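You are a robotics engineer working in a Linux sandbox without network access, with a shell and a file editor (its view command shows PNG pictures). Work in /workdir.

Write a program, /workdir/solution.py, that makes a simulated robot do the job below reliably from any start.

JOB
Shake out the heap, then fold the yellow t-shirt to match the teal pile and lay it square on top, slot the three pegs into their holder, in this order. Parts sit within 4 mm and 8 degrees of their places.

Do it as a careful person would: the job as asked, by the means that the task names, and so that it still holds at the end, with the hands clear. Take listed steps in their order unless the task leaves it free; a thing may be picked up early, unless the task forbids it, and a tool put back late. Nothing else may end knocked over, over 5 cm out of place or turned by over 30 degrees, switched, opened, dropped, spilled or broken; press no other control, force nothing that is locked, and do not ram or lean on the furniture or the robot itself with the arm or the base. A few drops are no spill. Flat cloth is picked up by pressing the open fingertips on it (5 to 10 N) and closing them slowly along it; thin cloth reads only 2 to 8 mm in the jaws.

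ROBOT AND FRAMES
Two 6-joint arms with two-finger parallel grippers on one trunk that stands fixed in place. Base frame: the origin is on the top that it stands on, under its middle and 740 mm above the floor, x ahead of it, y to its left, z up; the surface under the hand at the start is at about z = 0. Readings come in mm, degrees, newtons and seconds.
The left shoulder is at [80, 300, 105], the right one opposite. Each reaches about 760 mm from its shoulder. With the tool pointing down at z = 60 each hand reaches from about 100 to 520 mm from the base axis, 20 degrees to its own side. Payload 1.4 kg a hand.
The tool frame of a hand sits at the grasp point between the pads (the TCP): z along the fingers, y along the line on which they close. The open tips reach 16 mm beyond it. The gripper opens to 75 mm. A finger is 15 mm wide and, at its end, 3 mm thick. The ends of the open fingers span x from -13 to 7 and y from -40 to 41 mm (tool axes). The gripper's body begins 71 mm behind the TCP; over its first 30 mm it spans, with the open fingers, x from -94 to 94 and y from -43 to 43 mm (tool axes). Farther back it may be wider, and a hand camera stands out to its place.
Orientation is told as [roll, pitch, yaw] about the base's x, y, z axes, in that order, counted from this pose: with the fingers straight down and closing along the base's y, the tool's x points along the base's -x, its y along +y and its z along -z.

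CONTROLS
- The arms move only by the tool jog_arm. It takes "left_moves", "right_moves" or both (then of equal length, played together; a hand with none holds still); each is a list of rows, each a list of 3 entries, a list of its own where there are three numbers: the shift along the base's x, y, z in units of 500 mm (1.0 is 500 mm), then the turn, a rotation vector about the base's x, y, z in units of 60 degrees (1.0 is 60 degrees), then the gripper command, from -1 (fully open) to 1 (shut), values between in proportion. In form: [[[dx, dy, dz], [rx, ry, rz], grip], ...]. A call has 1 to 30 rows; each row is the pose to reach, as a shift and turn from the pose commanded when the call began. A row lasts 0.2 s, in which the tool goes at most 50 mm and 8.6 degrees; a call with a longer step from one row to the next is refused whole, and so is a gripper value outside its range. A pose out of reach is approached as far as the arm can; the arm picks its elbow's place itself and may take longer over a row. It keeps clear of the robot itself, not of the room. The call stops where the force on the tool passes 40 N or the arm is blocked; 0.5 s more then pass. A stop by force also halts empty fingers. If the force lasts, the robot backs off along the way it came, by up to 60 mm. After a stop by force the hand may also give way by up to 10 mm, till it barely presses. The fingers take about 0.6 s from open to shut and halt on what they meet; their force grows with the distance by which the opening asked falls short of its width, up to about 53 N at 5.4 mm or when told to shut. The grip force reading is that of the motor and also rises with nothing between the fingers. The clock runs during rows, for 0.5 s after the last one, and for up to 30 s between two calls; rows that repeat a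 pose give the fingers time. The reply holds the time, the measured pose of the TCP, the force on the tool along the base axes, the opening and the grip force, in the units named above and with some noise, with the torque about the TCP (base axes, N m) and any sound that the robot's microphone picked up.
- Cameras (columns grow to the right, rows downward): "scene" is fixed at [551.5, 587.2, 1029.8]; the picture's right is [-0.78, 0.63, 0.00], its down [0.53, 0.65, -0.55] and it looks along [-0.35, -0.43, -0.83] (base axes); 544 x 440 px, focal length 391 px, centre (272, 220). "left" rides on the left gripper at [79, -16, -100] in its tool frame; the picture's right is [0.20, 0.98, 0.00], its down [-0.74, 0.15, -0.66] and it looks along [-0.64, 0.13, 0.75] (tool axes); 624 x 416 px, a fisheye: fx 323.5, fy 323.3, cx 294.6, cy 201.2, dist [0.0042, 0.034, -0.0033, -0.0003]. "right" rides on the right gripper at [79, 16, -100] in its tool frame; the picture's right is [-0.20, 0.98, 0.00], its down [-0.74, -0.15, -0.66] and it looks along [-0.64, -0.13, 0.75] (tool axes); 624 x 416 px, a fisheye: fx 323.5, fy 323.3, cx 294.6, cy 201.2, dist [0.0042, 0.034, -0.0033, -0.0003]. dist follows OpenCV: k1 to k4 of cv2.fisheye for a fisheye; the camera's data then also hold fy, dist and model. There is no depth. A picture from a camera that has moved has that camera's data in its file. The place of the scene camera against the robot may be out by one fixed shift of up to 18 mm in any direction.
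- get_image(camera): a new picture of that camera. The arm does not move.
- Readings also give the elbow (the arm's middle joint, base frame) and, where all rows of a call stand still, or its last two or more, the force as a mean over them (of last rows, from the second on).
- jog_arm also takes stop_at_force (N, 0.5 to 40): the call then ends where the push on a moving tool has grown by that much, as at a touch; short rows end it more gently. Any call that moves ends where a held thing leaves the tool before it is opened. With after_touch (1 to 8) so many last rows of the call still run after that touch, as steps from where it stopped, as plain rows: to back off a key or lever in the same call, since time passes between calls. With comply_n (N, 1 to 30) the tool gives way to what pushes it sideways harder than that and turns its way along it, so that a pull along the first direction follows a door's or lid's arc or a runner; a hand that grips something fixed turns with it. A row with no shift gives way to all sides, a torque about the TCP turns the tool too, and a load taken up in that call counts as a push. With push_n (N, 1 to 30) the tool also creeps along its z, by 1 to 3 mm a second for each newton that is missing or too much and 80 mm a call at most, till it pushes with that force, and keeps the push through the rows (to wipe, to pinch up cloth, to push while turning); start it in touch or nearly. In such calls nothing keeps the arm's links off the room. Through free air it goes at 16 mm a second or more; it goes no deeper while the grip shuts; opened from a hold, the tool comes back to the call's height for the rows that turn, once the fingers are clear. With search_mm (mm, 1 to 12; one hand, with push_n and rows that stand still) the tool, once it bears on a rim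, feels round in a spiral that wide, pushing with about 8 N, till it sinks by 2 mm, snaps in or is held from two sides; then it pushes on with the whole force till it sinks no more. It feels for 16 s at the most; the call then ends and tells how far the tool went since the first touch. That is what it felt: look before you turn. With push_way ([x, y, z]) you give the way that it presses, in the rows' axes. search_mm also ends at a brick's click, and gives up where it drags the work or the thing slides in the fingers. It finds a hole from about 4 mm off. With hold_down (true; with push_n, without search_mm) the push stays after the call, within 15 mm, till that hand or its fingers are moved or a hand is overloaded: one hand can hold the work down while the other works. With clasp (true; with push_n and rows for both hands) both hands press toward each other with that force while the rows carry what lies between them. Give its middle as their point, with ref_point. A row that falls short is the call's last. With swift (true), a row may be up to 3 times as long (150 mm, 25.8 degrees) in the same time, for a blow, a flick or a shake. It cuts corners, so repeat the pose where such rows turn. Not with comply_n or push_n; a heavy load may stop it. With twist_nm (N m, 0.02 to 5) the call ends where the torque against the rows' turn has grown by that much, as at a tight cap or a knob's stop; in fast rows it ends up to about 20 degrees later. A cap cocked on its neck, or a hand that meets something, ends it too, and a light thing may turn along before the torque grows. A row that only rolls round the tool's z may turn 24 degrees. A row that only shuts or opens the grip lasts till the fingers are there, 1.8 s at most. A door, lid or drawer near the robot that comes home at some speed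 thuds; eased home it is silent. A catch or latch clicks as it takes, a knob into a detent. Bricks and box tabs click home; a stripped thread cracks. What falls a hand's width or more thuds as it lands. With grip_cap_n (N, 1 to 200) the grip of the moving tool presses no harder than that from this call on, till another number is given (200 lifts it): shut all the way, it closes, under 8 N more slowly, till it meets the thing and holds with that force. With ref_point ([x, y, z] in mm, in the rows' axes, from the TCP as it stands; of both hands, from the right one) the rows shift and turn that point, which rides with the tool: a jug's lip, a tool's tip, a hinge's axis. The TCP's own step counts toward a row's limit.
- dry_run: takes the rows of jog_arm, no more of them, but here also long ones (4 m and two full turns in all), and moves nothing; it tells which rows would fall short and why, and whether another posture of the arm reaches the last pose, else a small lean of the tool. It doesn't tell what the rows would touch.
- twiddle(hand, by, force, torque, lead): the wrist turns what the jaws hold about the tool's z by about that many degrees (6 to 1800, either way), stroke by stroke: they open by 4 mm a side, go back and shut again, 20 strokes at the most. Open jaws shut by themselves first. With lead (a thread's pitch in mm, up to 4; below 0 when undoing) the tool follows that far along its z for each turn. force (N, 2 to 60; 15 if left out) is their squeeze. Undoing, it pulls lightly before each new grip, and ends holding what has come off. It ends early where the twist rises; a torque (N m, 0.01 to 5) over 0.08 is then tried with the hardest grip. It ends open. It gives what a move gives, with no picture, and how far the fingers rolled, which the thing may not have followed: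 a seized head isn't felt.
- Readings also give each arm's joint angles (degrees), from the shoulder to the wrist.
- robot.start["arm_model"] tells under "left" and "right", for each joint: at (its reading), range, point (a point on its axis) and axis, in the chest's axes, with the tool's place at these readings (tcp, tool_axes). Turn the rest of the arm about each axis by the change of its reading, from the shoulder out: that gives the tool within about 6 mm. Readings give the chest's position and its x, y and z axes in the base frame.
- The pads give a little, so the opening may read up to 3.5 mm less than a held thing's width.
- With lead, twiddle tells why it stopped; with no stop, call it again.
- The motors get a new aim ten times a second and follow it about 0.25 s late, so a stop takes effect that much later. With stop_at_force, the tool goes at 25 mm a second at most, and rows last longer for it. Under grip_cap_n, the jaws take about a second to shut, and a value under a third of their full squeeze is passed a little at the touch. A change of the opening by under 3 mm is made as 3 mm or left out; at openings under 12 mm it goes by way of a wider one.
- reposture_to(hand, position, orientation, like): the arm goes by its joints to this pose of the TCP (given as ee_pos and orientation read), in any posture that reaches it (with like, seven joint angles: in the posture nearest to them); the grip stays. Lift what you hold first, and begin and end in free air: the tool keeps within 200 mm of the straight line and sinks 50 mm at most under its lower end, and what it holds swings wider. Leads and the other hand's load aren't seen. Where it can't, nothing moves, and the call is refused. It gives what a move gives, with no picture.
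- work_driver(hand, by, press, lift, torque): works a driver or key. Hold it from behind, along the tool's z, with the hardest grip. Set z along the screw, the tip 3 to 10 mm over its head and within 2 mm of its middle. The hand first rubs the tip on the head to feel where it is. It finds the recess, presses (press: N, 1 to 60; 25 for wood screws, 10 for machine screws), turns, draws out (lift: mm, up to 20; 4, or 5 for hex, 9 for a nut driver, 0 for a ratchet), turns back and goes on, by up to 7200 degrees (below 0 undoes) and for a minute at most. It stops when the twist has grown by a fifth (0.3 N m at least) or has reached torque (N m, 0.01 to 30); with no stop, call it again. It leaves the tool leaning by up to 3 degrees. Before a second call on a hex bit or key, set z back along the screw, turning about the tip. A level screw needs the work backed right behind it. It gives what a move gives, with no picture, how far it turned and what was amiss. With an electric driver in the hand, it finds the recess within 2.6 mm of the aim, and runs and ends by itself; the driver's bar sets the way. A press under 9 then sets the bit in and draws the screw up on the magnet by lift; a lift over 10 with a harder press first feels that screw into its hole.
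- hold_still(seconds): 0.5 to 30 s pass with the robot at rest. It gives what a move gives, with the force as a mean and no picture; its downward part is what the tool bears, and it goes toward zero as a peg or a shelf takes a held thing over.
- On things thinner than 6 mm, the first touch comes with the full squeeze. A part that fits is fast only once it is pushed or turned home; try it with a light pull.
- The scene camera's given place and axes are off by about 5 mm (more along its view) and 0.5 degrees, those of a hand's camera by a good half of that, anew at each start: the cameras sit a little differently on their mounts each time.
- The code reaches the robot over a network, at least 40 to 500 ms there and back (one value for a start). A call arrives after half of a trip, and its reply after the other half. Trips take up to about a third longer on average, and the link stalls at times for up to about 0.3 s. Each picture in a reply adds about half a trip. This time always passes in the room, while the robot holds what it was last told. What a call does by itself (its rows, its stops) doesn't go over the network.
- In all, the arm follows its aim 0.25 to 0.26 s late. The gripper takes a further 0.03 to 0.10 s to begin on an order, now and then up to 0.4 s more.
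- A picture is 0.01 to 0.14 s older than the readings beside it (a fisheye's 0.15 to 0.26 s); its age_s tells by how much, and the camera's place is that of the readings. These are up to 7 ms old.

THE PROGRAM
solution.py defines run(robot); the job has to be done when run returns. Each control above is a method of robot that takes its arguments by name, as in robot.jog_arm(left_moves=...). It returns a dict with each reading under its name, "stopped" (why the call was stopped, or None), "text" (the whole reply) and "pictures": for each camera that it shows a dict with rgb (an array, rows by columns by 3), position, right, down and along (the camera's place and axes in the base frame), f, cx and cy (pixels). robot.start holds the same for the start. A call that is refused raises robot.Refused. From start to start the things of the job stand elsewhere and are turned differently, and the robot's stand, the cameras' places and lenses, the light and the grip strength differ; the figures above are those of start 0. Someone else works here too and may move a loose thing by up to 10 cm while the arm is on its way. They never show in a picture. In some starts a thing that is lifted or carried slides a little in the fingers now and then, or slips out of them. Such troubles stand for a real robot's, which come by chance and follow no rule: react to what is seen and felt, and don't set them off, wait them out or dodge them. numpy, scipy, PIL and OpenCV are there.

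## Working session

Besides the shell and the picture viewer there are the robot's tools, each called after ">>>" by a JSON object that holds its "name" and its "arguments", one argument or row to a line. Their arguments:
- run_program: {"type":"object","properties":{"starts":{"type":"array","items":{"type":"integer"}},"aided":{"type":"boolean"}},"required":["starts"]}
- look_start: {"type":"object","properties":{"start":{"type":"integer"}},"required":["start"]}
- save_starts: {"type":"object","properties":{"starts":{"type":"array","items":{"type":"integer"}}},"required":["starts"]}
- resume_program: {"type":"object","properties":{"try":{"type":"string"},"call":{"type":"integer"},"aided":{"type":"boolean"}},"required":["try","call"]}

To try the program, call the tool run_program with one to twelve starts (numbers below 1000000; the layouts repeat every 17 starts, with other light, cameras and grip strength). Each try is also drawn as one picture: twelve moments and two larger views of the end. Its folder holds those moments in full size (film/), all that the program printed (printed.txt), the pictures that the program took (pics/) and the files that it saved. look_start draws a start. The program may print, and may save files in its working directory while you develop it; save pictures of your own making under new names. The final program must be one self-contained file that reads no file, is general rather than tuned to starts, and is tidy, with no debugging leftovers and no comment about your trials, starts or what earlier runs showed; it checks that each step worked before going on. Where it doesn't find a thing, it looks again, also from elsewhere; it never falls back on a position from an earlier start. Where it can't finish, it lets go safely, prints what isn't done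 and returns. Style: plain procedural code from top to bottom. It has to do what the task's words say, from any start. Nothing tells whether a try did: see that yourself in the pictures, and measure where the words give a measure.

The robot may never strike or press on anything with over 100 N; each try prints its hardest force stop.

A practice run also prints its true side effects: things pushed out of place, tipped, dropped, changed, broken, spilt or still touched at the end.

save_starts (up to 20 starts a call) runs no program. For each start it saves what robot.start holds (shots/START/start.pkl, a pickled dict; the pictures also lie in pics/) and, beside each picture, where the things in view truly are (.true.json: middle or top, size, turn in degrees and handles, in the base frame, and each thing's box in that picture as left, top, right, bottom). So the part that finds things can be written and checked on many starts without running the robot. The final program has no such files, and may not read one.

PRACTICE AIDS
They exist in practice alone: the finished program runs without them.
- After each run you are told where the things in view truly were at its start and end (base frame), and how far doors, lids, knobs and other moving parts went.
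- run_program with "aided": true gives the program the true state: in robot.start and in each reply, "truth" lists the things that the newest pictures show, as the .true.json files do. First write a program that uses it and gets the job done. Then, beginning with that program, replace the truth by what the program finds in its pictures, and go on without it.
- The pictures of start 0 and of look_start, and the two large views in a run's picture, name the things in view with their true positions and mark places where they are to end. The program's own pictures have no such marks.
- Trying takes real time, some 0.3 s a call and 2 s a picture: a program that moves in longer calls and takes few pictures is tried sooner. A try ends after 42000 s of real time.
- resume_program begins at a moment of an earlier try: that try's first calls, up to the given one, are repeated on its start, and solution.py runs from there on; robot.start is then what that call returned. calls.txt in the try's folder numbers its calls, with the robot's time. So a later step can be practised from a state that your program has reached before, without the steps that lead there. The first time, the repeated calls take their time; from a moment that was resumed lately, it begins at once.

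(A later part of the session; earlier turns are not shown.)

```bash
cd /workdir; cat src/c_cloth.py src/d_shirt.py
```

```text
# ---------------------------------------------------------------- holding cloth

HOVER = 55  # how far the hand stands back to look at what it is to pinch


def held(hand):
    return state["opening"][hand] == 0 and reading(hand, "grip_width") > 0.8


def spot(outline, p, inward, depth, camera=None):
    """A place to pinch, `depth` mm in from the point p on the edge of the cloth that covers `outline`.

    `camera` is the side on which the hand's camera is to be, if it matters.
    """
    return {"outline": outline, "seen": p, "inward": unit(inward), "depth": depth, "camera": camera}


def edge_spot(outline, corner, side, end, back, depth, slant=0, camera=None):
    """On the edge that faces `side`, `back` mm from its corner with the edge that faces `end`;
    the pinch goes in by `slant` degrees askew, toward the diagonal."""
    return spot(outline, corner - end * back, -heading(slant) @ [side, end], depth, camera)


def pinch_axes(spots, slope, before=None):
    """Tool axes for closing across each edge, with the inner fingertip raised by `slope` degrees."""
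    options = []
    for turns in product((0, 180), repeat=len(spots)):
        wishes = {}
        for (h, s), extra in zip(spots.items(), turns):
            R = tool(angle(s["inward"]) + 90 + extra, s["inward"] * slope)
            if s["camera"] is None or R[:2, 0] @ s["camera"] > 0:
                wishes[h] = np.array([at(s["p"] - R[:2, 2] * HOVER / 2, HOVER), at(s["p"] - s["inward"] * 4, 8),
                                      at(s["p"] + s["inward"] * s["depth"], 3)]), R
        if len(wishes) == len(spots):
            options.append(plan(wishes, SAME_SLOPE, before=before))
    axes, cost = min(options, key=lambda o: o[1])
    trace({h: (at(s['p'], 3), axes[h]) for h, s in spots.items()}, None, cost)  #dbg
    return axes


def jaws(s, R):
    """The line from the outer to the inner fingertip for a pinch at this spot."""
    across = R[:, 1] * np.sign(R[:2, 1] @ s["inward"])
    return across * min(75, (s["depth"] + 14) / np.hypot(*across[:2]))


def sag(R):
    """How much lower than they read the fingertips hang as the tool pitches."""
    return 16 * abs(R[2, 0])


def over(spots, axes, height, back=0):
    """Poses with the lower fingertip this high over each spot."""
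    poses = {}
    for h, s in spots.items():
        R, line = axes[h], jaws(s, axes[h])
        middle = s["p"] + s["inward"] * s["depth"] - line[:2] / 2 - R[:2, 2] * back
        poses[h] = at(middle, height + abs(line[2]) / 2 + sag(R)), R
    return poses


def correct(hand, s, thick):
    """Find a spot in its hand's picture: first the outline around it, then the very edge."""
    picture, heights = look(hand), (thick / 2 + 0.6 * sag(pose(hand)[1]),)
    shift, agreed = offset(picture, hand, yellow, heights, s["outline"], s["seen"], s["p"] - s["seen"])
    log('  refine', hand, s['seen'].round(), 'guess', (s['p'] - s['seen']).round(), 'shift', shift.round(), 'agreed', round(float(agreed), 2))  #dbg
    if agreed < 0.65:
        raise Setback("the cloth is not where it was seen")
    places = grid(s["seen"] + shift, (12, 6), 1, s["inward"])
    rows = yellow(top_view(picture, places, heights[0]), 1).mean(1) > 0.4
    if rows.any() and in_view(picture, hand, places[:rows.argmax() + 1], heights[0]).mean() > 0.7:
        s["seen"] = s["seen"] + s["inward"] * (rows.argmax() - 12)
        log('    snap', rows.argmax() - 12)  #dbg
    s["p"], s["camera"] = s["seen"] + shift, pose(hand)[1][:2, 0]
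    state["shift"][hand] = 0.4 * state["shift"][hand] + 0.6 * shift


def aim(spots, thick, slope, above):
    """Bring the open hands over the spots and correct these by the hands' cameras; gives the tool axes."""
    axes = pinch_axes(spots, slope)
    for _ in range(3):
        state["opening"].update({h: np.linalg.norm(jaws(s, axes[h])) for h, s in spots.items()})
        fly(over(spots, axes, HOVER, HOVER / 2), above)
        before = {h: s["p"] for h, s in spots.items()}
        for h, s in spots.items():
            correct(h, s, thick)
        moved = max(np.linalg.norm(s["p"] - before[h]) for h, s in spots.items())
        if moved > 5:
            axes = pinch_axes(spots, slope, {h: (at(s["p"], 3), axes[h]) for h, s in spots.items()})
        if moved < 30:
            break
    return axes


def pinch(spots, thick, slope, above):
    """Set one fingertip inside each edge and sweep the edge against it with the other."""
    axes = aim(spots, thick, slope, above)
    go(over(spots, axes, thick + 16), over(spots, axes, 3), step=24)
    rows = {}
    for h, s in spots.items():
        (p, R), line = pose(h), jaws(s, axes[h])
        closing = line * [1, 1, -np.sign(line[2])] / 2
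        rows[h] = [(p + closing * (1 - share), R, state["opening"][h] * share)
                   for share in (1, 1, 1, 1, 0.8, 0.6, 0.4, 0.2, 0, 0)]
    play(rows, push_n=7, push_way=[0, 0, -1])
    if V['pics']: [look(h) for h in spots]  #dbg
    for h, s in spots.items():
        state["grip"][h] = dict(s, pose=pose(h), point=s["seen"] + s["inward"] * s["depth"])


def take(spots, thick=6, slope=6, above=110, least=0.8):
    """Pinch the cloth at these spots, deeper where a hand gets less than `least` mm of it."""
    spots = {h: dict(s, p=s["seen"] + state["shift"][h]) for h, s in spots.items()}
    for attempt in range(3):
        pinch(spots, thick, slope, above)
        spots = {h: dict(s, depth=s["depth"] + 7) for h, s in spots.items()
                 if reading(h, "grip_width") < (least if attempt < 2 else 0.8)}
        if not spots:
            return
        log('MISS', list(spots))  #dbg
        let_go({h: -s["inward"] * 20 for h, s in spots.items()})
    raise Setback("the fingers do not get hold of the cloth")


def carry(stations, care=ALONG_EDGE, floor=0, **options):
    """Move with cloth in the hands and check that it is still there."""
    route = planned(stations, care, floor)
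    for _ in range(2):
        stopped = go(*route, **options)
        if not all(held(h) for h in route[0]):
            raise Setback("the cloth slipped from the fingers")
        if not stopped:
            return
        away = [sum(np.linalg.norm(p - pose(h)[0]) for h, (p, _) in station.items()) for station in route]
        route = route[np.argmin(away):]
    raise Setback("the arm was stopped: " + stopped)


def let_go(sweeps, gap=16):
    """Open the hands and brush the pinched edges flat, each along its sweep."""
    if V['pics']: [look(h) for h in sweeps]  #dbg
    raised = {h: (pose(h)[0] + UP * abs(pose(h)[1][2, 1]) * gap / 2, pose(h)[1]) for h in sweeps}
    route = planned([{h: (p + at(sweeps[h] * share, rise), R) for h, (p, R) in raised.items()}
                     for share, rise in ((1, 4), (1.3, 60))], 1)
    state["opening"].update({h: reading(h, "grip_width") + gap for h in sweeps})
    go(raised, *route, step=28, wait=3)


def put_down():
    """Set down what cloth the hands still hold, in the free space ahead if it is in the air."""
    holding = [h for h in HANDS if held(h)]
    if holding and max(pose(h)[0][2] for h in holding) > 45:
        high = max(pose(h)[0][2] for h in HANDS)
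        places = {h: np.array([400, 60 + SIDE[h] * 130]) for h in HANDS}
        go(*planned([{h: (at(places[h], z), tool(0)) for h in HANDS} for z in (max(high, 100), 35)], 0.3))
    if holding:
        let_go({h: np.zeros(2) for h in holding}, 30)


def span():
    return np.linalg.norm(pose("left")[0] - pose("right")[0])


def midpoint():
    return (pose("left")[0] + pose("right")[0])[:2] / 2


def facing():
    """The heading at right angles to the line between the hands."""
    return angle(-left_of(pose("left")[0] - pose("right")[0]))


def tension():
    across = unit(pose("left")[0] - pose("right")[0])
    return (np.array(reading("right", "wrist_force")) - reading("left", "wrist_force")) @ across / 2


def follow(hand, rotation, lean):
    """Tool axes that keep the fingertips' edge along the pinched cloth, turned by `rotation` since the pinch;
    `lean` is how far the fingertips point toward the cloth."""
    grip = state["grip"][hand]
    inward = at(grip["inward"], 0)
    edge = np.cross(UP, inward)
    edge *= np.sign(edge @ grip["pose"][1][:, 0])
    return axes_from(rotation @ edge, rotation @ inward * np.tan(np.radians(lean)) - UP)


def pair(centre, z, yaw):
    """Both hands as far apart as they pinched, about a centre, and turned with the cloth to face `yaw`."""
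    left, right = [state["grip"][h]["pose"][0] for h in HANDS]
    line, half = at(left_of(heading(yaw)), 0), np.linalg.norm(left - right) / 2 + 2
    swing = turn(UP, angle(line) - angle(left - right))
    return {h: (at(centre, z) + SIDE[h] * half * line, follow(h, swing, 0)) for h in HANDS}


def fold(line, out, rise, end, lean, brush, sweep):
    """Turn the held cloth over, like a page, about a line; `out` points from the line toward the hands,
    which roll with the cloth by `sweep` degrees."""
    hinge = at(left_of(out), 0)
    apart = np.sign((pose("left")[0] - pose("right")[0]) @ hinge) * hinge
    stations = [{} for _ in range(10)]
    for h, grip in state["grip"].items():
        radius = (grip["point"] - line[h]) @ out
        start = pose(h)[0]
        goal = at(grip["point"] + grip["p"] - grip["seen"] - 2 * radius * out, end) + SIDE[h] * apart * 3
        log('  fold', h, 'radius', round(radius), 'start', start.round(), 'goal', goal.round())  #dbg
        for station, t in zip(stations, np.linspace(0.1, 1, 10)):
            station[h] = (start + (goal - start) * (1 - np.cos(np.pi * t)) / 2 + UP * radius * rise * np.sin(np.pi * t),
                          follow(h, turn(hinge, -sweep * t), 6 + (lean - 6) * t))
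    carry(stations, step=34)
    let_go({h: -brush * (g["inward"] - 2 * out * (g["inward"] @ out)) for h, g in state["grip"].items()})


# ---------------------------------------------------------------- shaking out

def choose_lane(pile):
    """The shirt is laid out straight ahead, or askew by as much as keeps its sleeve off the things on the right."""
    picture = look_down("right", np.array([440, pile[1] + 90, 0]), 300)
    found = [points for colour in (green, red) for points in patches(picture, colour, (490, -300), (60, 250), 2, (10,))
             if len(points) > 120]
    state["skew"] = np.clip((np.concatenate(found + [[[0, -400]]])[:, 1].max() + 275) / 7.4, 0, 13)
    log('  skew', state['skew'], [f[:, 1].max() for f in found if len(f)])  #dbg


def lane(distance):
    """The point of the shirt's middle line that lies this far from the hem."""
    return np.array([V['hemx'], 1.5 * state["skew"]]) + distance * heading(state["skew"])


def reach(hand, p):
    return np.linalg.norm(p + state["shift"][hand] - BASE[hand])


def see_heap(centre):
    """The heap's footprint as the left hand sees it from above, in the scene camera's terms."""
    for height in (340, 400):
        picture = look_down("left", at(centre + state["shift"]["left"], 0), height)
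        points = footprint(picture, yellow, centre, 320, 1.5, (1, 6))
        if len(points) < 2000:
            raise Setback("the shirt is not where it was seen")
        centre = box_of(points)[0] - state["shift"]["left"]
        u, v = project(picture, np.column_stack([points, np.ones(len(points))]))
        if v.min() > 6:
            break
    return points - state["shift"]["left"]


def take_heap(points, corner_first):
    """Pinch the heap at the two points of its outline that lie farthest apart, or else at the corner nearest to
    the robot and the point farthest from that. What is out of reach is dragged nearer first."""
    for _ in range(4):
        if np.linalg.norm(np.subtract(*farthest_pair(points))) < 320:
            points = see_heap(box_of(points)[0])
        ends = farthest_pair(points)
        if corner_first:
            corner = tip_of(points, -AHEAD)
            ends = corner, max(ends, key=lambda p: np.linalg.norm(p - corner))
        ends = dict(zip(HANDS, sorted(ends, key=lambda p: -p[1])))
        spots = {h: spot(points, p, ends[OTHER[h]] - p, 27, -AHEAD) for h, p in ends.items()}
        far = max(HANDS, key=lambda h: reach(h, ends[h]))
        if reach(far, ends[far]) < 585:
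            return take(spots, above=160)
        hand = min(HANDS, key=lambda h: reach(h, ends[far]))
        take({hand: spots[far]}, above=160)
        (p, R), toward = pose(hand), unit(BASE[far] - ends[far])
        goal = p[:2] + toward * (reach(far, ends[far]) - 545)
        carry([{hand: (at(q, z), R)} for q, z in ((p, 22), (goal, 22), (goal, 12))])
        let_go({hand: -spots[far]["inward"] * 22})
        points = see_shirt()
    raise Setback("the shirt is out of reach")


def shake_and_lay():
    """Hang the shirt between the hands, pull it taut, shake it and draw it flat onto the table."""
    def hands(x, z):
        return {h: (np.array([x, 8 * state["skew"] + SIDE[h] * half, z]), tool(0)) for h in HANDS}

    care = (0.2, 1, 0.2)
    half = max(span() / 2, 125)
    carry([shifted(HANDS, UP * 130), hands(380, 430)], care)
    excess = 0
    while half < 240:
        before, step = span() / 2, min(35 if half < 180 else 25, 249 - half)
        half = before + step
        carry([hands(380, 430)], care)
        excess += max(0, half - span() / 2)
        half = span() / 2
        log('span', span(), 'tension', tension(), 'excess', excess)  #dbg
        if half - before < step * 0.6 or tension() > 7:
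            break
    half -= min(excess, 25) + 3
    jerk = np.array([60, 0, -40])
    play({h: [(p + jerk * k, R, 0) for k in (0, 1, 0, 1, 0)]
          for h, (p, R) in planned([hands(380, 430)], care)[-1].items()}, swift=True)
    carry([hands(222, 360)], care, rest=1)
    carry([hands(x, z) for x, z in ((247, 330), (318, 251), (434, 134), (520, 45), (548, 16))], care)
    let_go({h: np.array([6.0, SIDE[h] * 22]) for h in HANDS}, 24)


def hem_corner(points, hem, along, side):
    near = nearby(points, hem + side * 150 + along * 10, 50)
    return corner_of(np.vstack([near, hem + side * 130 + along * 30]), side, -along)


def find_hem(points, expected):
    """Middle of the hem, direction toward the collar, and how well the outline of the lower body fits there;
    a direction near the expected one counts for more."""
    s, t = np.mgrid[-28:124:4, -188:192:4]
    depth = np.minimum(s, 160 - abs(t))
    weight = np.where(depth > 8, 0.2 + (depth < 36), 0) - 1.0 * (depth < -8)
    weight *= 1 + 3 * np.exp(-np.hypot(s, 160 - abs(t)) / 40)
    centre, found = points.mean(0), []
    for along in map(heading, range(0, 360, 4)):
        fits = cv2.matchTemplate(np.float32(raster(points, centre, 340, 4, along)), np.float32(weight), cv2.TM_CCORR)
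        row, column = np.unravel_index(fits.argmax(), fits.shape)
        hem = centre + along * (4 * row + 28 - 340) + left_of(along) * (4 * column + 188 - 340)
        found.append((fits.max() / weight[weight > 0].sum() + 0.05 * (along @ expected > 0.94), hem, along))
    fit, hem, along = max(found, key=lambda f: f[0])
    left, right = [hem_corner(points, hem, along, side * left_of(along)) for side in (1, -1)]
    log('  hem', ((left + right) / 2).round(), angle(along).round(), angle(-left_of(left - right)).round(1), 'fit', round(float(fit), 2), 'width', np.linalg.norm(left - right).round(), 'length', ((points - hem) @ along).max().round())  #dbg
    return (left + right) / 2, -left_of(unit(left - right)), fit


def middle_line(points, hem, along):
    """Hem and direction of a shirt that lies at full length, by its two sides, and whether it lies flat."""
    s, t = (points - hem) @ along, (points - hem) @ left_of(along)
    levels = np.arange(30, 200, 20)
    sides = np.array([np.percentile(np.append(t[abs(s - level) < 6], 0), [0.5, 99.5]) for level in levels])
    slope, aside = np.polyfit(levels, sides.mean(1), 1)
    hem, along = hem + left_of(along) * aside, unit(along + left_of(along) * slope)
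    s, t = (points - hem) @ along, (points - hem) @ left_of(along)
    filled = 4 * ((abs(t) < 120) & (s > 200) & (s < 380)).sum() / (240 * 180)
    width = np.percentile(np.ptp(sides, axis=1), 30)
    log('  line', hem.round(), angle(along).round(1), 'width', width.round(), 'length', s.max().round(), 'filled', filled.round(2))  #dbg
    return hem, along, s.max() > 412 and filled > 0.97 and width > 292


def front_is_up(points, hem, along, flat):
    """The front collar shows at the top of a flat shirt whose front is up, or on the flap that has fallen over
    the back of one that does not lie at full length."""
    centre = hem + along * (((points - hem) @ along).max() - 85) + state["shift"]["left"]
    picture = look_down("left", at(centre, 0), 260)
    score = neckline(picture, "left", centre, (50 if flat else 65, 50), along if flat else -along, 8)[0]
    log('  neckline', round(float(score), 2), 'flat', flat)  #dbg
    return (score > 1.1) == flat


def take_hem(points, hem, along, yaw, camera, slants=(0, 0)):
    """Pinch the hem at its corners, with the pair of hands facing `yaw`."""
    side = left_of(along) * np.sign(along @ heading(yaw))
    take({h: edge_spot(points, hem_corner(points, hem, along, SIDE[h] * side), -along, SIDE[h] * side,
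                       23 - slant / 2, 25, slant, camera) for h, slant in zip(HANDS, slants)})


def hoist(goal, yaw):
    """Stations that lift the shirt from the table to hang over a goal."""
    return [pair(midpoint() + (goal - midpoint()) * share, z, facing() + (yaw - facing()) * turned)
            for share, turned, z in ((0.03, 0, 120), (0.2, 0.2, 260), (0.5, 0.6, 390), (1, 1, 425))]


def lay_in_lane(points, hem, along, yaw):
    """Hang the shirt by its hem and draw it flat onto the table, hem toward the robot."""
    skew = state["skew"]
    take_hem(points, hem, along, yaw, None if abs(yaw) < 45 else -AHEAD)
    carry(hoist(lane(435), skew), rest=2)
    path = ((435, 370), (352, 300), (228, 195), (112, 90), (46, 32), (21, 10))
    carry([pair(lane(s), z, skew) for s, z in path], step=40)
    let_go({h: -26 * heading(skew - SIDE[h] * 11) for h in HANDS})


def lay_crosswise(points, hem, along, yaw):
    """Lay the shirt with its hem along the middle, where either hand reaches either corner."""
    take_hem(points, hem, along, yaw, heading(yaw + 90), (0, 20))
    path = ((380, 130, 410, 35), (360, 220, 340, 60), (325, 200, 230, 80), (310, 110, 90, 90), (310, 45, 12, 90))
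    carry(hoist(np.array([380, 60]), 10) + [pair((x, y), z, turned) for x, y, z, turned in path])
    let_go({h: np.array([-5 * SIDE[h], -26]) for h in HANDS})


def shake_out():
    """Shake the shirt and lay it by its hem until it lies flat in the lane with its back up."""
    expected, front_up, shakes, lays = np.zeros(2), None, 0, 0
    for _ in range(V['tries']):
        points = see_shirt()
        hem, along, fit = find_hem(points, expected)
        corners = [hem + side * 135 * left_of(along) for side in (1, -1)]
        yaws = [yaw for yaw, taken in ((angle(along), corners), (angle(-along), corners[::-1]))
                if abs(yaw) < 112 and all(150 < reach(h, p) < 590 for h, p in zip(HANDS, taken))]
        try:
            if fit < 0.95 or not yaws or not state["shaken"]:
                take_heap(points, shakes % 2 == 1)
                shakes, expected, front_up = shakes + 1, AHEAD, None
                shake_and_lay()
                state["shaken"] = True
                continue
            hem, along, flat = middle_line(points, hem, along)
            if flat or front_up is None:
                front_up = front_is_up(points, hem, along, flat)
            in_lane = np.linalg.norm(hem - lane(0)) < 70 and along @ heading(state["skew"]) > 0.975
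            if in_lane and not front_up and (flat or lays >= 2):
                return points, hem, along
            right_way = [yaw for yaw in yaws if (along @ heading(yaw) < 0) == front_up]
            if right_way:
                lay_in_lane(points, hem, along, right_way[0])
                expected, front_up, lays = heading(state["skew"]), False, lays + 1
            else:
                lay_crosswise(points, hem, along, yaws[0])
                expected, front_up = left_of(AHEAD), True
        except Setback as setback:
            print("Trying again, as", setback)
            log('SETBACK', setback)  #dbg
            put_down()
    raise Setback("the shirt does not come to lie flat")


# ---------------------------------------------------------------- folding

def fold_side(points, hem, along, hand, widths):
    """Fold the side and sleeve that lie toward this hand onto the shirt's back, `widths` from its middle
    at the chest and at the hem."""
    out, s = SIDE[hand] * left_of(along), (points - hem) @ along
    sleeve = spot(points, tip_of(points[(s > 275) & (s < 375)], out), -out, V['sdepth'], -AHEAD)
    corner = edge_spot(points, hem_corner(points, hem, along, out), out, -along, V['sback'], V['hdepth'], V['sslant'], -AHEAD)
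    take({hand: sleeve, OTHER[hand]: corner})
    fold({hand: hem + out * (widths[0] + V['in_top']), OTHER[hand]: hem + out * (widths[1] + V['in_hem'])},
         out, V['rise'], 12, V['trail'], V['brush'], 180)


def edges(points, hem, along, hand):
    """How far the side toward this hand lies from the shirt's middle, at the chest and at the hem."""
    s, t = (points - hem) @ along, SIDE[hand] * (points - hem) @ left_of(along)
    found = np.array([np.percentile(np.append(t[abs(s - level) < 35], 0), 99.5) for level in (325, 45)])
    log('  edges', hand, found.round())  #dbg
    return found


def fold_sides(points, hem, along, width):
    """Fold the shirt to a strip of this width; the second fold makes up for part of the first one's error."""
    widths = np.full(2, width / 2)
    for hand in V['order']:
        fold_side(points, hem, along, hand, widths)
        points = see_shirt(14)
        error = edges(points, hem, along, hand) - width / 2
        if abs(error).max() > V['serr']:
            raise Setback("a side of the shirt did not fold over as it should")
        widths = width / 2 - 0.6 * np.clip(error, -20, 20)
    edges(points, hem, along, V['order'][0])  #dbg
    return points


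def fold_in_half(points, along, length):
    """Lay the hem over the shoulders, so that the shirt becomes this long."""
    s, t = points @ along, points @ left_of(along)
    middles = [np.mean(np.percentile(t[abs(s - s.min() - level) < 30], [1, 99])) for level in (60, 330)]
    along = unit(along + left_of(along) * (middles[1] - middles[0]) / 270)
    out = -along if V['flip'] else along
    end = points[points @ out > (points @ out).max() - 90]
    take({h: edge_spot(points, corner_of(end, SIDE[h] * left_of(along), out), SIDE[h] * left_of(along), out,
                       V['cback'], V['cdepth'], V['cslant'], V['ccam'] * AHEAD) for h in HANDS}, thick=12, slope=V['cslope'], least=V['cleast'])
    line = tip_of(points, along) - along * (length - V['loss'])
    fold({h: line for h in HANDS}, out, V['crise'], V['cend'], V['clean'], V['cdepth'], V['csweep'])
    points = see_shirt(30)
    box = box_of(points, along)
    log('  packet', box[0].round(), angle(box[1]).round(1), box[2].round(), box[3].round(), 'fill', (4 * len(points) / box[2] / box[3]).round(2))  #dbg
    return points, box


# ---------------------------------------------------------------- the pile

PILE_TOP = 50
PILE_HEIGHTS = (12, PILE_TOP)
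ROUNDING = 13  # by how much the pile's round edges make its footprint smaller than it is
LONGEST, SHORTEST = 782, 166  # how far from their axes the arms reach with the shirt hanging from them


def see_pile():
    """Footprint and box of the teal pile in the scene camera."""
    for radius in (200, 300):
        park((300, -400), radius)
        points = footprint(look("scene"), teal, (300, -400), 330, 2, PILE_HEIGHTS)
        if len(points) > 6000:
            centre, axis, length, width = box_of(points)
            log('  pile', centre.round(), angle(axis).round(1), length.round(), width.round())  #dbg
            return points, (centre, axis, length + ROUNDING, width + ROUNDING)
    raise Setback("the teal pile is not in sight")


def within_reach(places):
    """The nearest places for both hands, as far apart as before, that the arms can take."""
    x, y = (places["right"] - at(BASE["right"], 0))[:2]
    shift = np.array([max(0, np.sqrt(max(0, SHORTEST ** 2 - y ** 2)) - x), 0, 0])
    x, y, z = places["left"] + shift - at(BASE["left"], 105)
    longest = 20 + np.sqrt((LONGEST - 20) ** 2 - z ** 2)
    shift[1] = max(0, -y - np.sqrt(longest ** 2 - x ** 2))
    return {h: p + shift for h, p in places.items()}


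def shifts_at_pile(outline, ends):
    """How far each hand finds the pile from where the scene camera shows it, when it is over its end place."""
    shifts = {}
    for hand in HANDS:
        guess, out = state["shift"][hand], unit(ends[hand] - BASE[hand])
        for _ in range(2):
            place = ends[hand] + guess
            place = at(place - out * max(0, np.linalg.norm(place - BASE[hand]) - LONGEST + 50), PILE_TOP + 45)
            wish = tool(angle(out) + 100, out * 55) if hand == "left" else tool(V['pyaw'])
            fly({hand: (place, plan({hand: (place, wish)})[0][hand])}, 150, 0)
            floor = 0.6 * sag(pose(hand)[1])
            shift, agreed = offset(look(hand), hand, teal, np.add(PILE_HEIGHTS, floor), outline, ends[hand], guess)
            log('  pile shift', hand, 'guess', guess.round(), 'shift', shift.round(), 'agreed', round(float(agreed), 2))  #dbg
            moved, guess = np.linalg.norm(shift - guess), shift
            if moved < 35:
                break
        if agreed < 0.7:
            raise Setback("the teal pile is not where it was seen")
        shifts[hand] = shift
        out_of_the_way(hand)
    return shifts


def out_of_the_way(hand):
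    fly({hand: (np.array([330, SIDE[hand] * 150, 150]), tool(0))}, 150)


def stack(points, packet):
    """Lift the folded shirt by its fold and draw it onto the pile, which turns its collar to the top."""
    middle, along, length, _ = packet
    body = along if V['flip'] else -along
    left, s = left_of(along), (points - middle) @ body
    spots = {}
    for h in HANDS:
        kind, back, depth, slant, camera = V['p' + h]
        sides = (SIDE[h] * left, -body)
        spots[h] = edge_spot(points, corner_of(points[s < -length / 2 + 80], *sides), *sides[::1 if kind == 'side' else -1], back, depth, slant, heading(camera))
    outline, (centre, axis, _, _) = see_pile()

    def on_pile(p):
        return centre + axis * (V['pout'] - (p - middle) @ body) + left_of(axis) * ((p - middle) @ left)

    shifts = shifts_at_pile(outline, {h: on_pile(s["seen"] + s["inward"] * s["depth"]) for h, s in spots.items()})
    take(spots, thick=26, slope=V['pslope'], least=V['pleast'])
    starts = {h: pose(h)[0][:2] for h in HANDS}
    ends = {h: on_pile(state["grip"][h]["point"]) + shifts[h] for h in HANDS}
    stretch = np.linalg.norm(ends["left"] - ends["right"]) - span()
    log('  stretch', round(stretch))  #dbg
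    ends = {h: p + SIDE[h] * left_of(axis) * (np.clip(stretch, *V['ptaut']) - stretch) / 2 for h, p in ends.items()}
    hang = length / 2 - np.mean([(state["grip"][h]["point"] - middle) @ body for h in HANDS])
    top, drag = PILE_TOP + hang + V['pclear'], V['pdrag']
    log('  stack', {h: (starts[h].round(), ends[h].round()) for h in HANDS}, 'span', span().round(), np.linalg.norm(ends['left'] - ends['right']).round(), 'hang', round(hang))  #dbg

    def station(share, shift, z, roll, lean=75):
        """A share of the way to the pile, with the shirt rolled over by so many degrees."""
        places = within_reach({h: at(starts[h] + (ends[h] - starts[h]) * share + shift,
                                     z + V['psag'] * (h == "left") * share) for h in HANDS})
        roll = roll if V['flip'] else -min(roll, 180 - roll)
        return {h: (places[h], follow(h, turn(UP, share * (angle(axis) - angle(along))) @ turn(at(left, 0), roll * V['proll'][h == "right"]),
                                      lean if h == "left" else V['plean'])) for h in HANDS}

    lift = V['plift']
    carry([station(0, body * 5, 50, 15, 20), station(0, body * lift * .6, hang * 0.6, 55, 30), station(0, body * lift, hang + 10, 85, 40),
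           station(0.1, body * lift * .6, top, 90, 50), station(0.7, -axis * 60, top, 90), station(1, -axis * (hang + drag), top, 90)], step=V['pcarry'], rest=3)
    for c in ('scene', *HANDS): look(c)  #dbg
    lay = [station(1, -axis * back * (hang + drag), PILE_TOP + z * hang, roll) for back, z, roll in V['ppath']]
    carry(lay + [station(1, 0, PILE_TOP + V['pend'], 180)], floor=PILE_TOP - 25, step=V['pstep'])
    for c in ('scene', *HANDS): look(c)  #dbg
    inward = state["grip"]["right"]["inward"]
    inward = inward - 2 * along * (inward @ along) * V['flip']
    let_go({"left": -unit(pose("left")[1][:2, 2]) * (V['pbrush'] + 8)}, V['pgap'])
    if np.linalg.norm(pose("right")[0][:2] - ends["right"]) > 6:
        carry([{"right": (at(ends["right"], PILE_TOP + V['pend']), pose("right")[1])}], step=15)
    let_go({"right": -inward * V['pbrush']}, V['pgap'])
    out_of_the_way("left")
    return outline, centre, axis
```

```bash
cd /workdir; cat src/e_pegs.py src/z_dbg.py src/job17.py src/job19.py src/build.sh
```

```text
# ---------------------------------------------------------------- pegs and holder

SLOTS = (30.0, 0.0, -30.0)  # places of the slots across the holder
SLOT_FLOOR, RAIL_TOP = 8, 16
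GRIP_HEIGHT = 7.5  # of the fingertips over a held peg's underside, so that they stay above the rails
TABLE_END = 575  # beyond this x the cameras see the room


def greenness(view):
    r, g, b = view[..., 0], view[..., 1], view[..., 2]
    return (g - r - np.maximum(0, b - g + 8)) / (g + 30)


def redness(view):
    r, g, b = view[..., 0], view[..., 1], view[..., 2]
    return (r - g - 2.5 * np.maximum(0, g - b)) / (r + 30) - 0.12


def green(view, step):
    return (greenness(view) > 0.03) & (view[..., 2] - view[..., 0] < 0.8 * (view[..., 1] - view[..., 0]))


def green_block(view, step):
    """Green, with the slots between the holder's rails filled in."""
    return morph(green(view, step), cv2.MORPH_CLOSE, 30 / step)


def red(view, step):
    return (redness(view) > 0.08) & (view[..., 0] > 70)


def holder_shape(hit):
    """How far inside the holder's green parts each line of sight passes; `hit` gives its x and y at a height."""
    levels = [hit(z) for z in (SLOT_FLOOR, RAIL_TOP)]
    outline = np.max([np.minimum(47 - abs(x), 50 - abs(y)) for x, y in levels], 0)
    slots = [np.min([np.minimum(41 - abs(x), 7.8 - abs(y - slot)) for x, y in levels], 0) for slot in SLOTS]
    return np.minimum(outline, -np.max(slots, 0))


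def peg_shape(hit, layers=((0.5, 10), (3, 28), (8.5, 38), (14, 28), (16.5, 10))):
    """Likewise for a peg; each layer has a height and tells how far the tapered end reaches there."""
    levels = [(hit(z), length) for z, length in layers]
    return np.max([np.minimum(np.minimum(38 + x, length - x), 6 - abs(y)) for (x, y), length in levels], 0)


def slotted_peg_shape(hit):
    return peg_shape(hit, ((6.5, 36), (8.5, 38), (14, 28), (16.5, 10)))


def fit(picture, colour, shape, guess, half, doubt):
    """Pose of a thing, near a guess, at which its shape covers the pixels of its colour best, and the misfit.

    `doubt` tells how far the guess may be off: shifts and turns along the thing's own axes.
    """
    p, R = guess
    local = grid((0, 0), half, 1)
    points = p + np.dstack([local, np.full(local.shape[:2], 10)]) @ R.T
    view = sample(picture, points)
    strength = colour(view)
    dim = view.max(-1) < 0.42 * np.percentile(view.max(-1), 70)
    glare = (view.min(-1) > 215) | ((view.min(-1) > 150) & (redness(view) > -0.1))
    hidden = (dim & (strength < 0.1)) | glare | (red(view, 1) & (colour is greenness))
    clear = ~morph(hidden, cv2.MORPH_DILATE, 3)
    target = np.clip(0.4 + 5 * strength, 0, 1)
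    eye, doubt = np.array(picture["position"], float), np.array(doubt, float)

    def moved(change):
        return p + R @ (change * doubt)[:3], R @ cv2.Rodrigues(np.radians((change * doubt)[3:]))[0]

    def misfit(change, blur, used):
        q, S = moved(change)
        origin, sight = (eye - q) @ S, (points[used] - eye) @ S
        inside = shape(lambda z: (origin[:2] + sight[:, :2] * (z - origin[2]) / sight[:, 2:]).T)
        wrong = 0.5 + 0.5 * np.tanh(inside / blur) - target[used]
        return np.concatenate([np.tanh(1.5 * wrong) * blur / 1.5, change * 2.5])

    change = np.zeros(6)
    for blur, skip in ((5, 3), (2, 2), (0.8, 1)):
        used = clear & (np.indices(clear.shape) % skip == 0).all(0)
        found = least_squares(misfit, change, args=(blur, used), max_nfev=12)
        change = found.x
    state['fit'] = view, target, clear, np.arctanh(misfit(change, 0.8, np.ones(clear.shape, bool))[:-6].reshape(clear.shape) * 1.5 / .8) / 1.5 + target  #dbg
    return moved(change), (abs(found.fun) > 0.38).sum() / max(1, target[used].sum())


def combined(a, b):
    """Pose b, given in the frame of pose a."""
    return a[0] + a[1] @ b[0], a[1] @ b[1]


def inverse(a):
    return -a[1].T @ a[0], a[1].T


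def level(p, yaw):
    return at(p, SLOT_FLOOR), turn(UP, yaw)


def holder_in(picture, guess=None):
    """The holder's pose in a hand's picture, or None."""
    guesses = [guess] if guess else []
    for points in patches(picture, green_block, np.array(picture["position"]) + [80, 0, 0], 300, 2, (12,)):
        centre, axis, length, width = box_of(points)
        if 60 < min(length, width) and max(length, width) < 135:
            guesses += [(at(centre, 0), turn(UP, angle(axis) + extra)) for extra in (0, 90, -90)]
    for start in guesses:
        if start[1][0, 0] > -0.1:
            holder, misfit = fit(picture, greenness, holder_shape, start, 64, (10, 10, 10, 3, 3, 6))
            log('  holder', show(holder), 'misfit', round(misfit, 3))  #dbg
            stayed = start is guess and np.linalg.norm(holder[0] - guess[0]) < 8
            if misfit < (0.42 if stayed else 0.2):
                return holder
    return None


def pegs_in(picture, centre, half):
    """Rough poses of the pegs in a picture, by their near ends, since glare may bleach the far ones."""
    found = []
    for points in patches(picture, red, centre, half, 1, (20,)):
        middle, axis, length, width = box_of(points)
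        if width > length:
            axis, length, width = left_of(axis) * np.sign(-axis[1]), width, length
        log('  red', middle.round(), round(angle(axis)), round(length), round(width))  #dbg
        if 16 < length < 110 and width < 36 and middle[0] - axis[0] * length / 2 < TABLE_END - 15:
            found.append(level(middle + axis * (40 - length / 2), angle(axis)))
    return found


def seat(holder, slot):
    return combined(holder, (np.array([0, slot, SLOT_FLOOR]), np.eye(3)))


def peg_in_slot(picture, holder, slot):
    """The pose of the peg that covers a slot, if one does, and whether it lies flat in it."""
    place = seat(holder, slot)
    top = place[0] + np.dstack([grid((-15, 0), (18, 5), 1), np.full((37, 11), 14)]) @ place[1].T
    if red(sample(picture, top), 1).mean() < 0.4:
        return None, False
    peg, misfit = fit(picture, redness, slotted_peg_shape, place, (50, 14), (5, 5, 0.3, 0.2, 0.3, 5))
    off = combined(inverse(place), peg)
    aside = abs(off[0][1]) + 38 * abs(off[1][1, 0])
    log('  seated', slot, show(off), 'aside', aside.round(1), 'misfit', round(misfit, 3))  #dbg
    return peg, misfit < 0.25 and abs(off[0][0]) < 6 and aside < V['aside']


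def upright(places, yaw):
    """Tool axes with which the right hand reaches these places, its jaws level and closing across `yaw`."""
    return plan({"right": (np.array(places), tool(yaw))}, SAME_SLOPE)[0]["right"]


def find_holder():
    """Roughly where the scene camera shows the holder."""
    for radius in (200, 320):
        park((450, -380), radius)
        for points in patches(look("scene"), green_block, (400, -200), (200, 560), 2, (12,)):
            if all(75 < size < 160 for size in box_of(points)[2:]):
                return box_of(points)[0]
    raise Setback("the peg holder is not in sight")


def survey_pegs():
    """The holder, its empty slots and the pegs that are not yet in it, seen from aside and above."""
    for shift in ((-70, -90), (-70, -170), (-60, 110), (-70, -280)):
        place = at(state["holder"] + shift, 105)
        fly({"right": (place, upright([place], 0))}, 105, 0)
        picture = look("right")
        holder = holder_in(picture)
        if not holder:
            state["holder"] = find_holder()
            continue
        state["holder"] = holder[0][:2]
        slots = {slot: peg_in_slot(picture, holder, slot) for slot in SLOTS}
        covering = [peg for peg, _ in slots.values() if peg]
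        loose = [peg for peg in pegs_in(picture, place, 280)
                 if all(abs(combined(inverse(other), peg)[0][:2] / (60, 14)).max() > 1 for other in covering)]
        loose += [peg for peg, seated in slots.values() if peg and not seated]
        if loose or len(covering) == len(SLOTS):
            return holder, [slot for slot, (peg, _) in slots.items() if not peg], loose
    raise Setback("the holder or a peg is not in sight")


def touch_down():
    """Lower the right hand till it bears on something; gives its height."""
    for _ in range(4):
        z = pose("right")[0][2]
        go(shifted(["right"], 0), rest=6, push_n=V['tpush'], push_way=[0, 0, -1])
        if z - pose("right")[0][2] < 4:
            break
    return pose("right")[0][2]


def holds_peg():
    return state["opening"]["right"] == 0 and reading("right", "grip_width") > 8


def pick_peg(peg, holder, heights):
    """Take a peg by its middle, at the first of these heights over the ground that works; gives its pose in the hand."""
    hand = "right"
    for _ in range(4):
        R = upright([at(peg[0], 8), at(peg[0], 50), at(holder[0], 50)], angle(peg[1][:, 0]))
        fly({hand: (at(peg[0], 55) + 8 * peg[1][:, 0], R)}, 70, 32)
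        picture, before = look(hand), peg
        guesses = [peg] + sorted(pegs_in(picture, peg[0], 130), key=lambda other: np.linalg.norm(other[0] - peg[0]))[:1]
        peg, misfit = min((fit(picture, redness, peg_shape, guess, (55, 16), (8, 5, 1, 0.3, 0.5, 8)) for guess in guesses),
                          key=lambda found: found[1])
        log('  peg', show(peg), 'misfit', round(misfit, 3), 'was', show(before))  #dbg
        if misfit > 0.6:
            raise Setback("the peg is not where it was seen")
        if np.linalg.norm((peg[0] - before[0])[:2]) < 20:
            break
    R = turn(UP, angle(peg[1][:, 0]) - angle(before[1][:, 0])) @ R
    go({hand: (at(peg[0], 36), R)}, rest=1)
    go({hand: (at(peg[0], 14 + sag(R)), R)}, step=24)
    ground = touch_down()
    for height in heights:
        goal = at(peg[0], ground + height), R
        for _ in range(3):
            go({hand: goal}, opening=32)
            if np.linalg.norm((pose(hand)[0] - goal[0]) * (0.5, 0.5, 1)) < 1.3:
                break
        go(shifted([hand], 0), opening=0, rest=3)
        p, axes = pose(hand)
        log('  ground', round(ground, 1), 'delta', round(p[2] - ground, 1))  #dbg
        if holds_peg():
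            return combined(inverse((p, axes)), (at(p, ground), axes_from(np.cross(axes[:, 1], UP), -axes[:, 2])))
        go(shifted([hand], 0), opening=32, rest=2)
    raise Setback("the fingers missed the peg")


def see_held_peg(grasp, holder, slot, height=None):
    """The newest estimates of the peg's pose in the hand and of the holder's pose, from the hand's camera.

    `height` tells how far the peg is over the floor of the slot, if that is known.
    """
    picture = look("right")
    if not holds_peg():
        raise Setback("the peg slipped from the fingers")
    holder = holder_in(picture, holder)
    if not holder:
        raise Setback("the holder is not where it was seen")
    p, R = combined(pose("right"), grasp)
    if height:
        eye = np.array(picture["position"], float)
        p = eye + (p - eye) * (seat(holder, slot)[0][2] + height - eye[2]) / (p[2] - eye[2])
    peg, misfit = fit(picture, redness, peg_shape, (p, R), (55, 14), (6, 3, 0.2, 0.1, 0.3, 0.2))
    grasp = combined(inverse(pose("right")), peg)
    log('  held', height, *map(np.round, peg_offset(grasp, holder, slot), (1, 1)), 'misfit', round(misfit, 3), 'grasp', grasp[0].round(1))  #dbg
    return grasp, holder


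def peg_offset(grasp, holder, slot):
    """The held peg's shift and turn from its seat."""
    p, R = combined(inverse(seat(holder, slot)), combined(pose("right"), grasp))
    return p, angle(R[:, 0])


def insert_peg(grasp, holder, slot):
    """Set the peg on the rail beside its slot, where the camera shows its offset without parallax. Then set it
    over the slot and rub it sideways under a light push, again and again till it drops in."""
    hand, lengthwise, sideways = "right", holder[1][:, 0], holder[1][:, 1]

    def over_slot(aside, z):
        """The tapered end leads in by itself, so the peg is set a little toward it."""
        (p, R), (off, twist) = pose(hand), peg_offset(grasp, holder, slot)
        return {hand: (at(p + lengthwise * (V['bias'] - off[0]) + sideways * (aside - off[1]), z), turn(UP, -twist) @ R)}

    p, R = pose(hand)
    clear = max(p[2], SLOT_FLOOR + GRIP_HEIGHT + sag(R)) + 27
    go({hand: (at(p, clear), R)}, step=20)
    for _ in range(4):
        go(over_slot(7, clear), step=30)
        grasp, holder = see_held_peg(grasp, holder, slot)
        lengthwise, sideways = holder[1][:, 0], holder[1][:, 1]
        if np.linalg.norm(over_slot(7, clear)[hand][0] - pose(hand)[0]) < 6:
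            break
    go(over_slot(7, pose(hand)[0][2] - np.clip(peg_offset(grasp, holder, slot)[0][2] - 10, 8, 20)), step=12)
    rim = touch_down()
    for _ in range(10):
        grasp, holder = see_held_peg(grasp, holder, slot, RAIL_TOP - SLOT_FLOOR)
        go(shifted([hand], UP * 8), over_slot(6, rim + 8), step=5)
        go(over_slot(0, rim + 6), over_slot(0, rim + 1), step=5)
        touch_down()
        log('  PECK sank', round(rim - pose(hand)[0][2], 1), 'at', peg_offset(grasp, holder, slot)[0].round(1))  #dbg
        if rim - pose(hand)[0][2] < 4 and V['rub']:
            grasp, holder = see_held_peg(grasp, holder, slot, RAIL_TOP - SLOT_FLOOR)
            rub = -sideways * np.sign(peg_offset(grasp, holder, slot)[0][1]) * V['rub']
            go(shifted([hand], rub), shifted([hand], 0), step=3, wait=2, push_n=V['ipush'], push_way=[0, 0, -1])
            log('  RUB sank', round(rim - pose(hand)[0][2], 1), 'at', peg_offset(grasp, holder, slot)[0].round(1))  #dbg
        if rim - pose(hand)[0][2] > 4:
            go(shifted([hand], -lengthwise * (peg_offset(grasp, holder, slot)[0][0] + 2)), rest=1)
            look(hand)  #dbg
            return release_peg()
    raise Setback("the peg does not go into its slot")


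def release_peg():
    go(shifted(["right"], 0), opening=26, rest=2)
    go(shifted(["right"], -pose("right")[1][:, 2] * 45), step=20)


def set_down(place):
    """Lay the held peg down; one that is held on its side is rolled upright."""
    hand = "right"
    p, R = pose(hand)
    rolled = turn(np.cross(R[:, 1], UP), -62 if reading(hand, "grip_width") > 14.5 else 0) @ R
    go({hand: (at(p, 60), R)}, {hand: (at(place, 60), R)}, {hand: (at(place, 60), rolled)}, step=30)
    go({hand: (at(place, 22), rolled)}, step=20)
    touch_down()
    release_peg()


def slot_pegs():
    """Put the loose pegs into the empty slots until all three are seen to sit in them.

    A peg that lies on the holder or on its side is first laid down properly beside the holder.
    """
    state["holder"] = find_holder()
    for _ in range(V['prounds']):
        holder, empty, loose = survey_pegs()
        if not loose:
            return
        peg, *others = sorted(loose, key=lambda other: np.linalg.norm(other[0] - holder[0]))
        on_holder = abs(combined(inverse(holder), peg)[0][:2]).max() < 52
        free = next(p for p in (holder[0] + holder[1] @ [-25, y, 0] for y in range(100, 500, 50))
                    if all(np.linalg.norm(other[0] - p) > 48 for other in others))
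        try:
            grasp = pick_peg(peg, holder, (1.5,) if on_holder else (GRIP_HEIGHT, 1.5))
            if np.linalg.norm(grasp[0]) < 4.5 or reading("right", "grip_width") > 14.5 or not empty:
                set_down(free)
            else:
                insert_peg(grasp, holder, max(empty, key=lambda s: np.linalg.norm(seat(holder, s)[0] - peg[0])))
        except Setback as setback:
            print("Trying again, as", setback)
            log('SETBACK', setback)  #dbg
            if holds_peg():
                set_down(free)
            else:
                release_peg()
    raise Setback("not all pegs are in the holder")
import time, pickle, inspect
V = {}
def log(*a):
    with open('log.txt', 'a') as f: print(*a, file=f)
def where():
    names = [f.function for f in inspect.stack(0)[2:]]
    names = names[:names.index('run')] if 'run' in names else names
    names = [n for n in names if n not in ('g', 'play', 'follow', 'look', 'job', '<dictcomp>', '<listcomp>')]
    return '.'.join(names[::-1][:3]) or 'job'
def note(rows):
    r = state['readings']; state['n'] += 1
    extra = [l for l in r['text'].split('\n') if not l.startswith(('time_s', 'left_', 'right_', 'chest', 'stop')) and 'allow a turn' not in l]
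    log('#%d' % state['n'], where(), 't', r['time_s'], 'wall %.0f' % (time.time() - state['t0']), r['stopped'] or '', extra or '')
    for h in rows:
        log('   ', h, pose(h)[0].round(1), 'err', (pose(h)[0] - rows[h][-1][0]).round(), r[h + '_orientation'], 'F', r[h + '_wrist_force'], 'w', r[h + '_grip_width'])
def keep(c, r):
    state['n'] += 1; tag = where(); p = r['pictures'][c]
    state['log'].append((tag, c, dict({k: v for k, v in state['readings'].items() if k not in ('pictures', 'text')}, n=state['n'], truth=r.get('truth')), p))
    cv2.imwrite('v%03d_%s_%s.jpg' % (state['n'], tag, c), np.asarray(p['rgb'])[:, :, ::-1], [1, 90])
    if 'truth' in r and V.get('pegs'):
        log('  TRUTH #%d' % state['n'], *[(t['name'][:5], t['centre'], t['yaw'], t['tilt']) for t in r['truth'] if 'red' in t['name'] or 'holder' in t['name'] or 'laundry' in t['name'] and c == 'scene'])
    if 'truth' in r and c == 'scene':
        state['truth'] = r['truth']
        for t in r['truth']:
            if 'yellow' in t['name']: log('  TRUTH #%d' % state['n'], {k: np.round(v, 2).tolist() for k, v in t.items() if k not in ('name', 'box')})
            elif 'teal' in t['name'] and t['centre'][2] > 30: log('  TRUTH pile', t['centre'], t['yaw'])
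def dump():
    L = [(t, c, r, dict(p, rgb=cv2.imencode('.png', np.asarray(p['rgb']))[1])) for t, c, r, p in state['log']]
    pickle.dump(L, open('log.pkl', 'wb'))
def begin(robot):
    state.update(robot=robot, readings=robot.start, opening={h: 75 for h in HANDS}, grip={}, t0=time.time(), n=0, log=[], truth=robot.start.get('truth'))
    state.update(shift={h: np.zeros(2) for h in HANDS}, shaken=False); state['start pose'] = {h: pose(h) for h in HANDS}
def truth(name): return [t for t in state['truth'] if name in t['name']]
def which(robot):
    k = robot.start['pictures']['scene']['position']
    return min(IDS, key=lambda i: np.linalg.norm(np.subtract(IDS[i], k)))
def trace(st, wishes, cost):
    if not V.get('trace'): return
    q = {h: joints(h, *st[h]) for h in st}
    log('    plan', where(), '%.2f' % cost, *['%s p%s q%s x%s z%s s%.0f ex%.0f' % (h[0], st[h][0].round().astype(int), q[h].round().astype(int), st[h][1][:, 0].round(1), st[h][1][:, 2].round(1), strain(h, q[h][None], balls(OTHER[h], q[OTHER[h]]) if len(q) > 1 else None, 0)[0], np.degrees(np.arccos(np.clip(st[h][1][:, 0] @ wishes[h][1][:, 0], -1, 1))) if wishes else 0) for h in st])
def show(P): return '%s %s' % (P[0].round(1), Rot.from_matrix(P[1]).as_euler('xyz', degrees=True).round(1))
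def survey(hand, p, z=0, height=360):
    look_down(hand, at(p, z), height)
def job():
    outline, pile = see_pile()
    choose_lane(pile[0])
    try:
        points, hem, along = shake_out()
        points = fold_sides(points, hem, along, pile[3] - V['wless'])
        survey('right', hem + along * 250, height=330)
        points, packet = fold_in_half(points, along, pile[2] - V['lless'])
        survey('left', packet[0], 15, 260)
        stack(points, packet)
        survey('right', pile[0], 60, 260); park((300, -450), 200); look('scene')
    except Setback as e:
        log('STOPPED', e); print('STOPPED', e); look('scene'); put_down(); park()
    if V['pegs']: slot_pegs()
def run(robot):
    begin(robot); V.update(VAR[which(robot)]); log(V)
    try: job()
    except Setback as e: log('STOPPED', e); print('STOPPED', e); look('scene')
    finally: dump()
DEF = dict(trace=0, pics=0, pegs=1, tries=6, hemx=160, order=('left', 'right'), sdepth=22, sback=20, hdepth=23, sslant=15, in_top=9, in_hem=12, rise=.75, trail=25, brush=22,
    serr=70, wless=4, lless=2, cslant=10, ccam=-1, cback=18, cdepth=26, cslope=12, cleast=2, crise=.7, cend=22, loss=0, clean=10, csweep=0,
    pslope=20, pleast=3, pout=0, ptaut=(-4, 6), pclear=15, pdrag=5, psag=18, plean=10, pcarry=30, plift=30,
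    ppath=((.82, .9, 100), (.52, .63, 120), (.22, .32, 150), (.05, .14, 172)), pend=16, pstep=26, pbrush=34, pgap=18,
    tpush=7, aside=6, bias=3, rub=14, ipush=4, prounds=4)
N = dict(flip=0, cback=22, pleft=('side', 22, 30, 0, 180), pright=('side', 22, 30, 10, 180), proll=(1, 0), pyaw=0)
T = dict(flip=1, pleft=('side', 22, 30, 0, 180), pright=('end', 20, 34, 25, 135), proll=(0, 1), pyaw=-115)
U = dict(N, flip=1, cback=18, proll=(0, 0))
VAR = {i: dict(DEF, **v) for i, v in {
 1: dict(N), 4: dict(T, rub=18), 8: dict(U, rub=0), 13: dict(N, plift=90, rub=18, ipush=6), 15: dict(U, csweep=180, cslant=40), 16: dict(N, cslant=0, cback=30, sdepth=30, rub=10),
 12: dict(N, rise=.6), 2: dict(N, rub=18), 3: dict(T), 5: dict(U, order=('right', 'left'), rub=0), 0: dict(T, rise=.9), 6: dict(N, trail=45, rub=18, ipush=3)}.items()}
def cal_poses(hand, n, heap, pile, dice):
    other = balls(OTHER[hand], joints(OTHER[hand], *pose(OTHER[hand])))
    start = state["robot"].start["pictures"][hand]; p0, R0 = state["start pose"][hand]
    mount, sight = R0.T @ (np.array(start["position"]) - p0), R0.T @ unit(np.array(start["along"]) - .15 * np.array(start["down"]))
    out = []
    while len(out) < n:
        p = np.array([dice.uniform(160, 570), dice.uniform(-260, 240), dice.uniform(40, 170)])
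        R = tool(dice.uniform(-180, 180), heading(dice.uniform(0, 360)) * dice.choice([6, 12, 25, 45, 60]))
        q = joints(hand, p, R)[None]
        if strain(hand, q, other, 25)[0] > .5: continue
        b = balls(hand, q)[0]
        if any(((np.linalg.norm(b[:, :2] - c, axis=1) < r + RADII) & (b[:, 2] - RADII < h)).any() for c, r, h in ((heap, 135, 130), (pile, 190, 70))): continue
        eye, d = p + R @ mount, R @ sight
        if d[2] > -.55: continue
        g = (eye - d * eye[2] / d[2])[:2]
        if min(np.linalg.norm(g - c) for c in ((170, heap[1] - 170), (540, heap[1] - 170), (170, heap[1] - 300))) > 130: continue
        out.append((p, R))
    return out
def job():
    outline, pile = see_pile()
    park((350, 0), 300); look('scene')
    heap = np.array(truth('yellow')[0]['centre'][:2]); dice = np.random.default_rng(which(state['robot']))
    for hand in HANDS:
        poses = cal_poses(hand, 26, heap, pile[0], dice)
        for g in poses + poses[:4]:
            fly({hand: g}, 160, 0); go(shifted([hand], 0)); look(hand)
        for dx, lean in ((70, 55), (-80, 55), (70, 72)):
            place = at(pile[0] + [dx, 70 * SIDE[hand]], 100); out = unit(place[:2] - BASE[hand])
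            place[:2] -= out * max(0, np.linalg.norm(place[:2] - BASE[hand]) - LONGEST + 30)
            wish = tool(angle(out) + 100, out * lean) if hand == "left" else tool(-lean * 1.3 * (dx > 0))
            fly({hand: (place, plan({hand: (place, wish)})[0][hand])}, 150, 0); go(shifted([hand], 0)); look(hand)
        park((350, 0), 300)
    look('scene')
    slot_pegs()
def run(robot):
    begin(robot); V.update(VAR[which(robot)]); log(V)
    try: job()
    except Setback as e: log('STOPPED', e); print('STOPPED', e); look('scene')
    finally: dump()
DEF = dict(trace=0, pics=0, pegs=1, tpush=7, aside=6, bias=3, rub=16, ipush=4, prounds=7)
VAR = {i: dict(DEF) for i in IDS}
cd /workdir/src; cat a_arm.py b_see.py c_cloth.py d_shirt.py $(ls e_*.py 2>/dev/null) z_dbg.py ids.py $1 > ../solution.py
```

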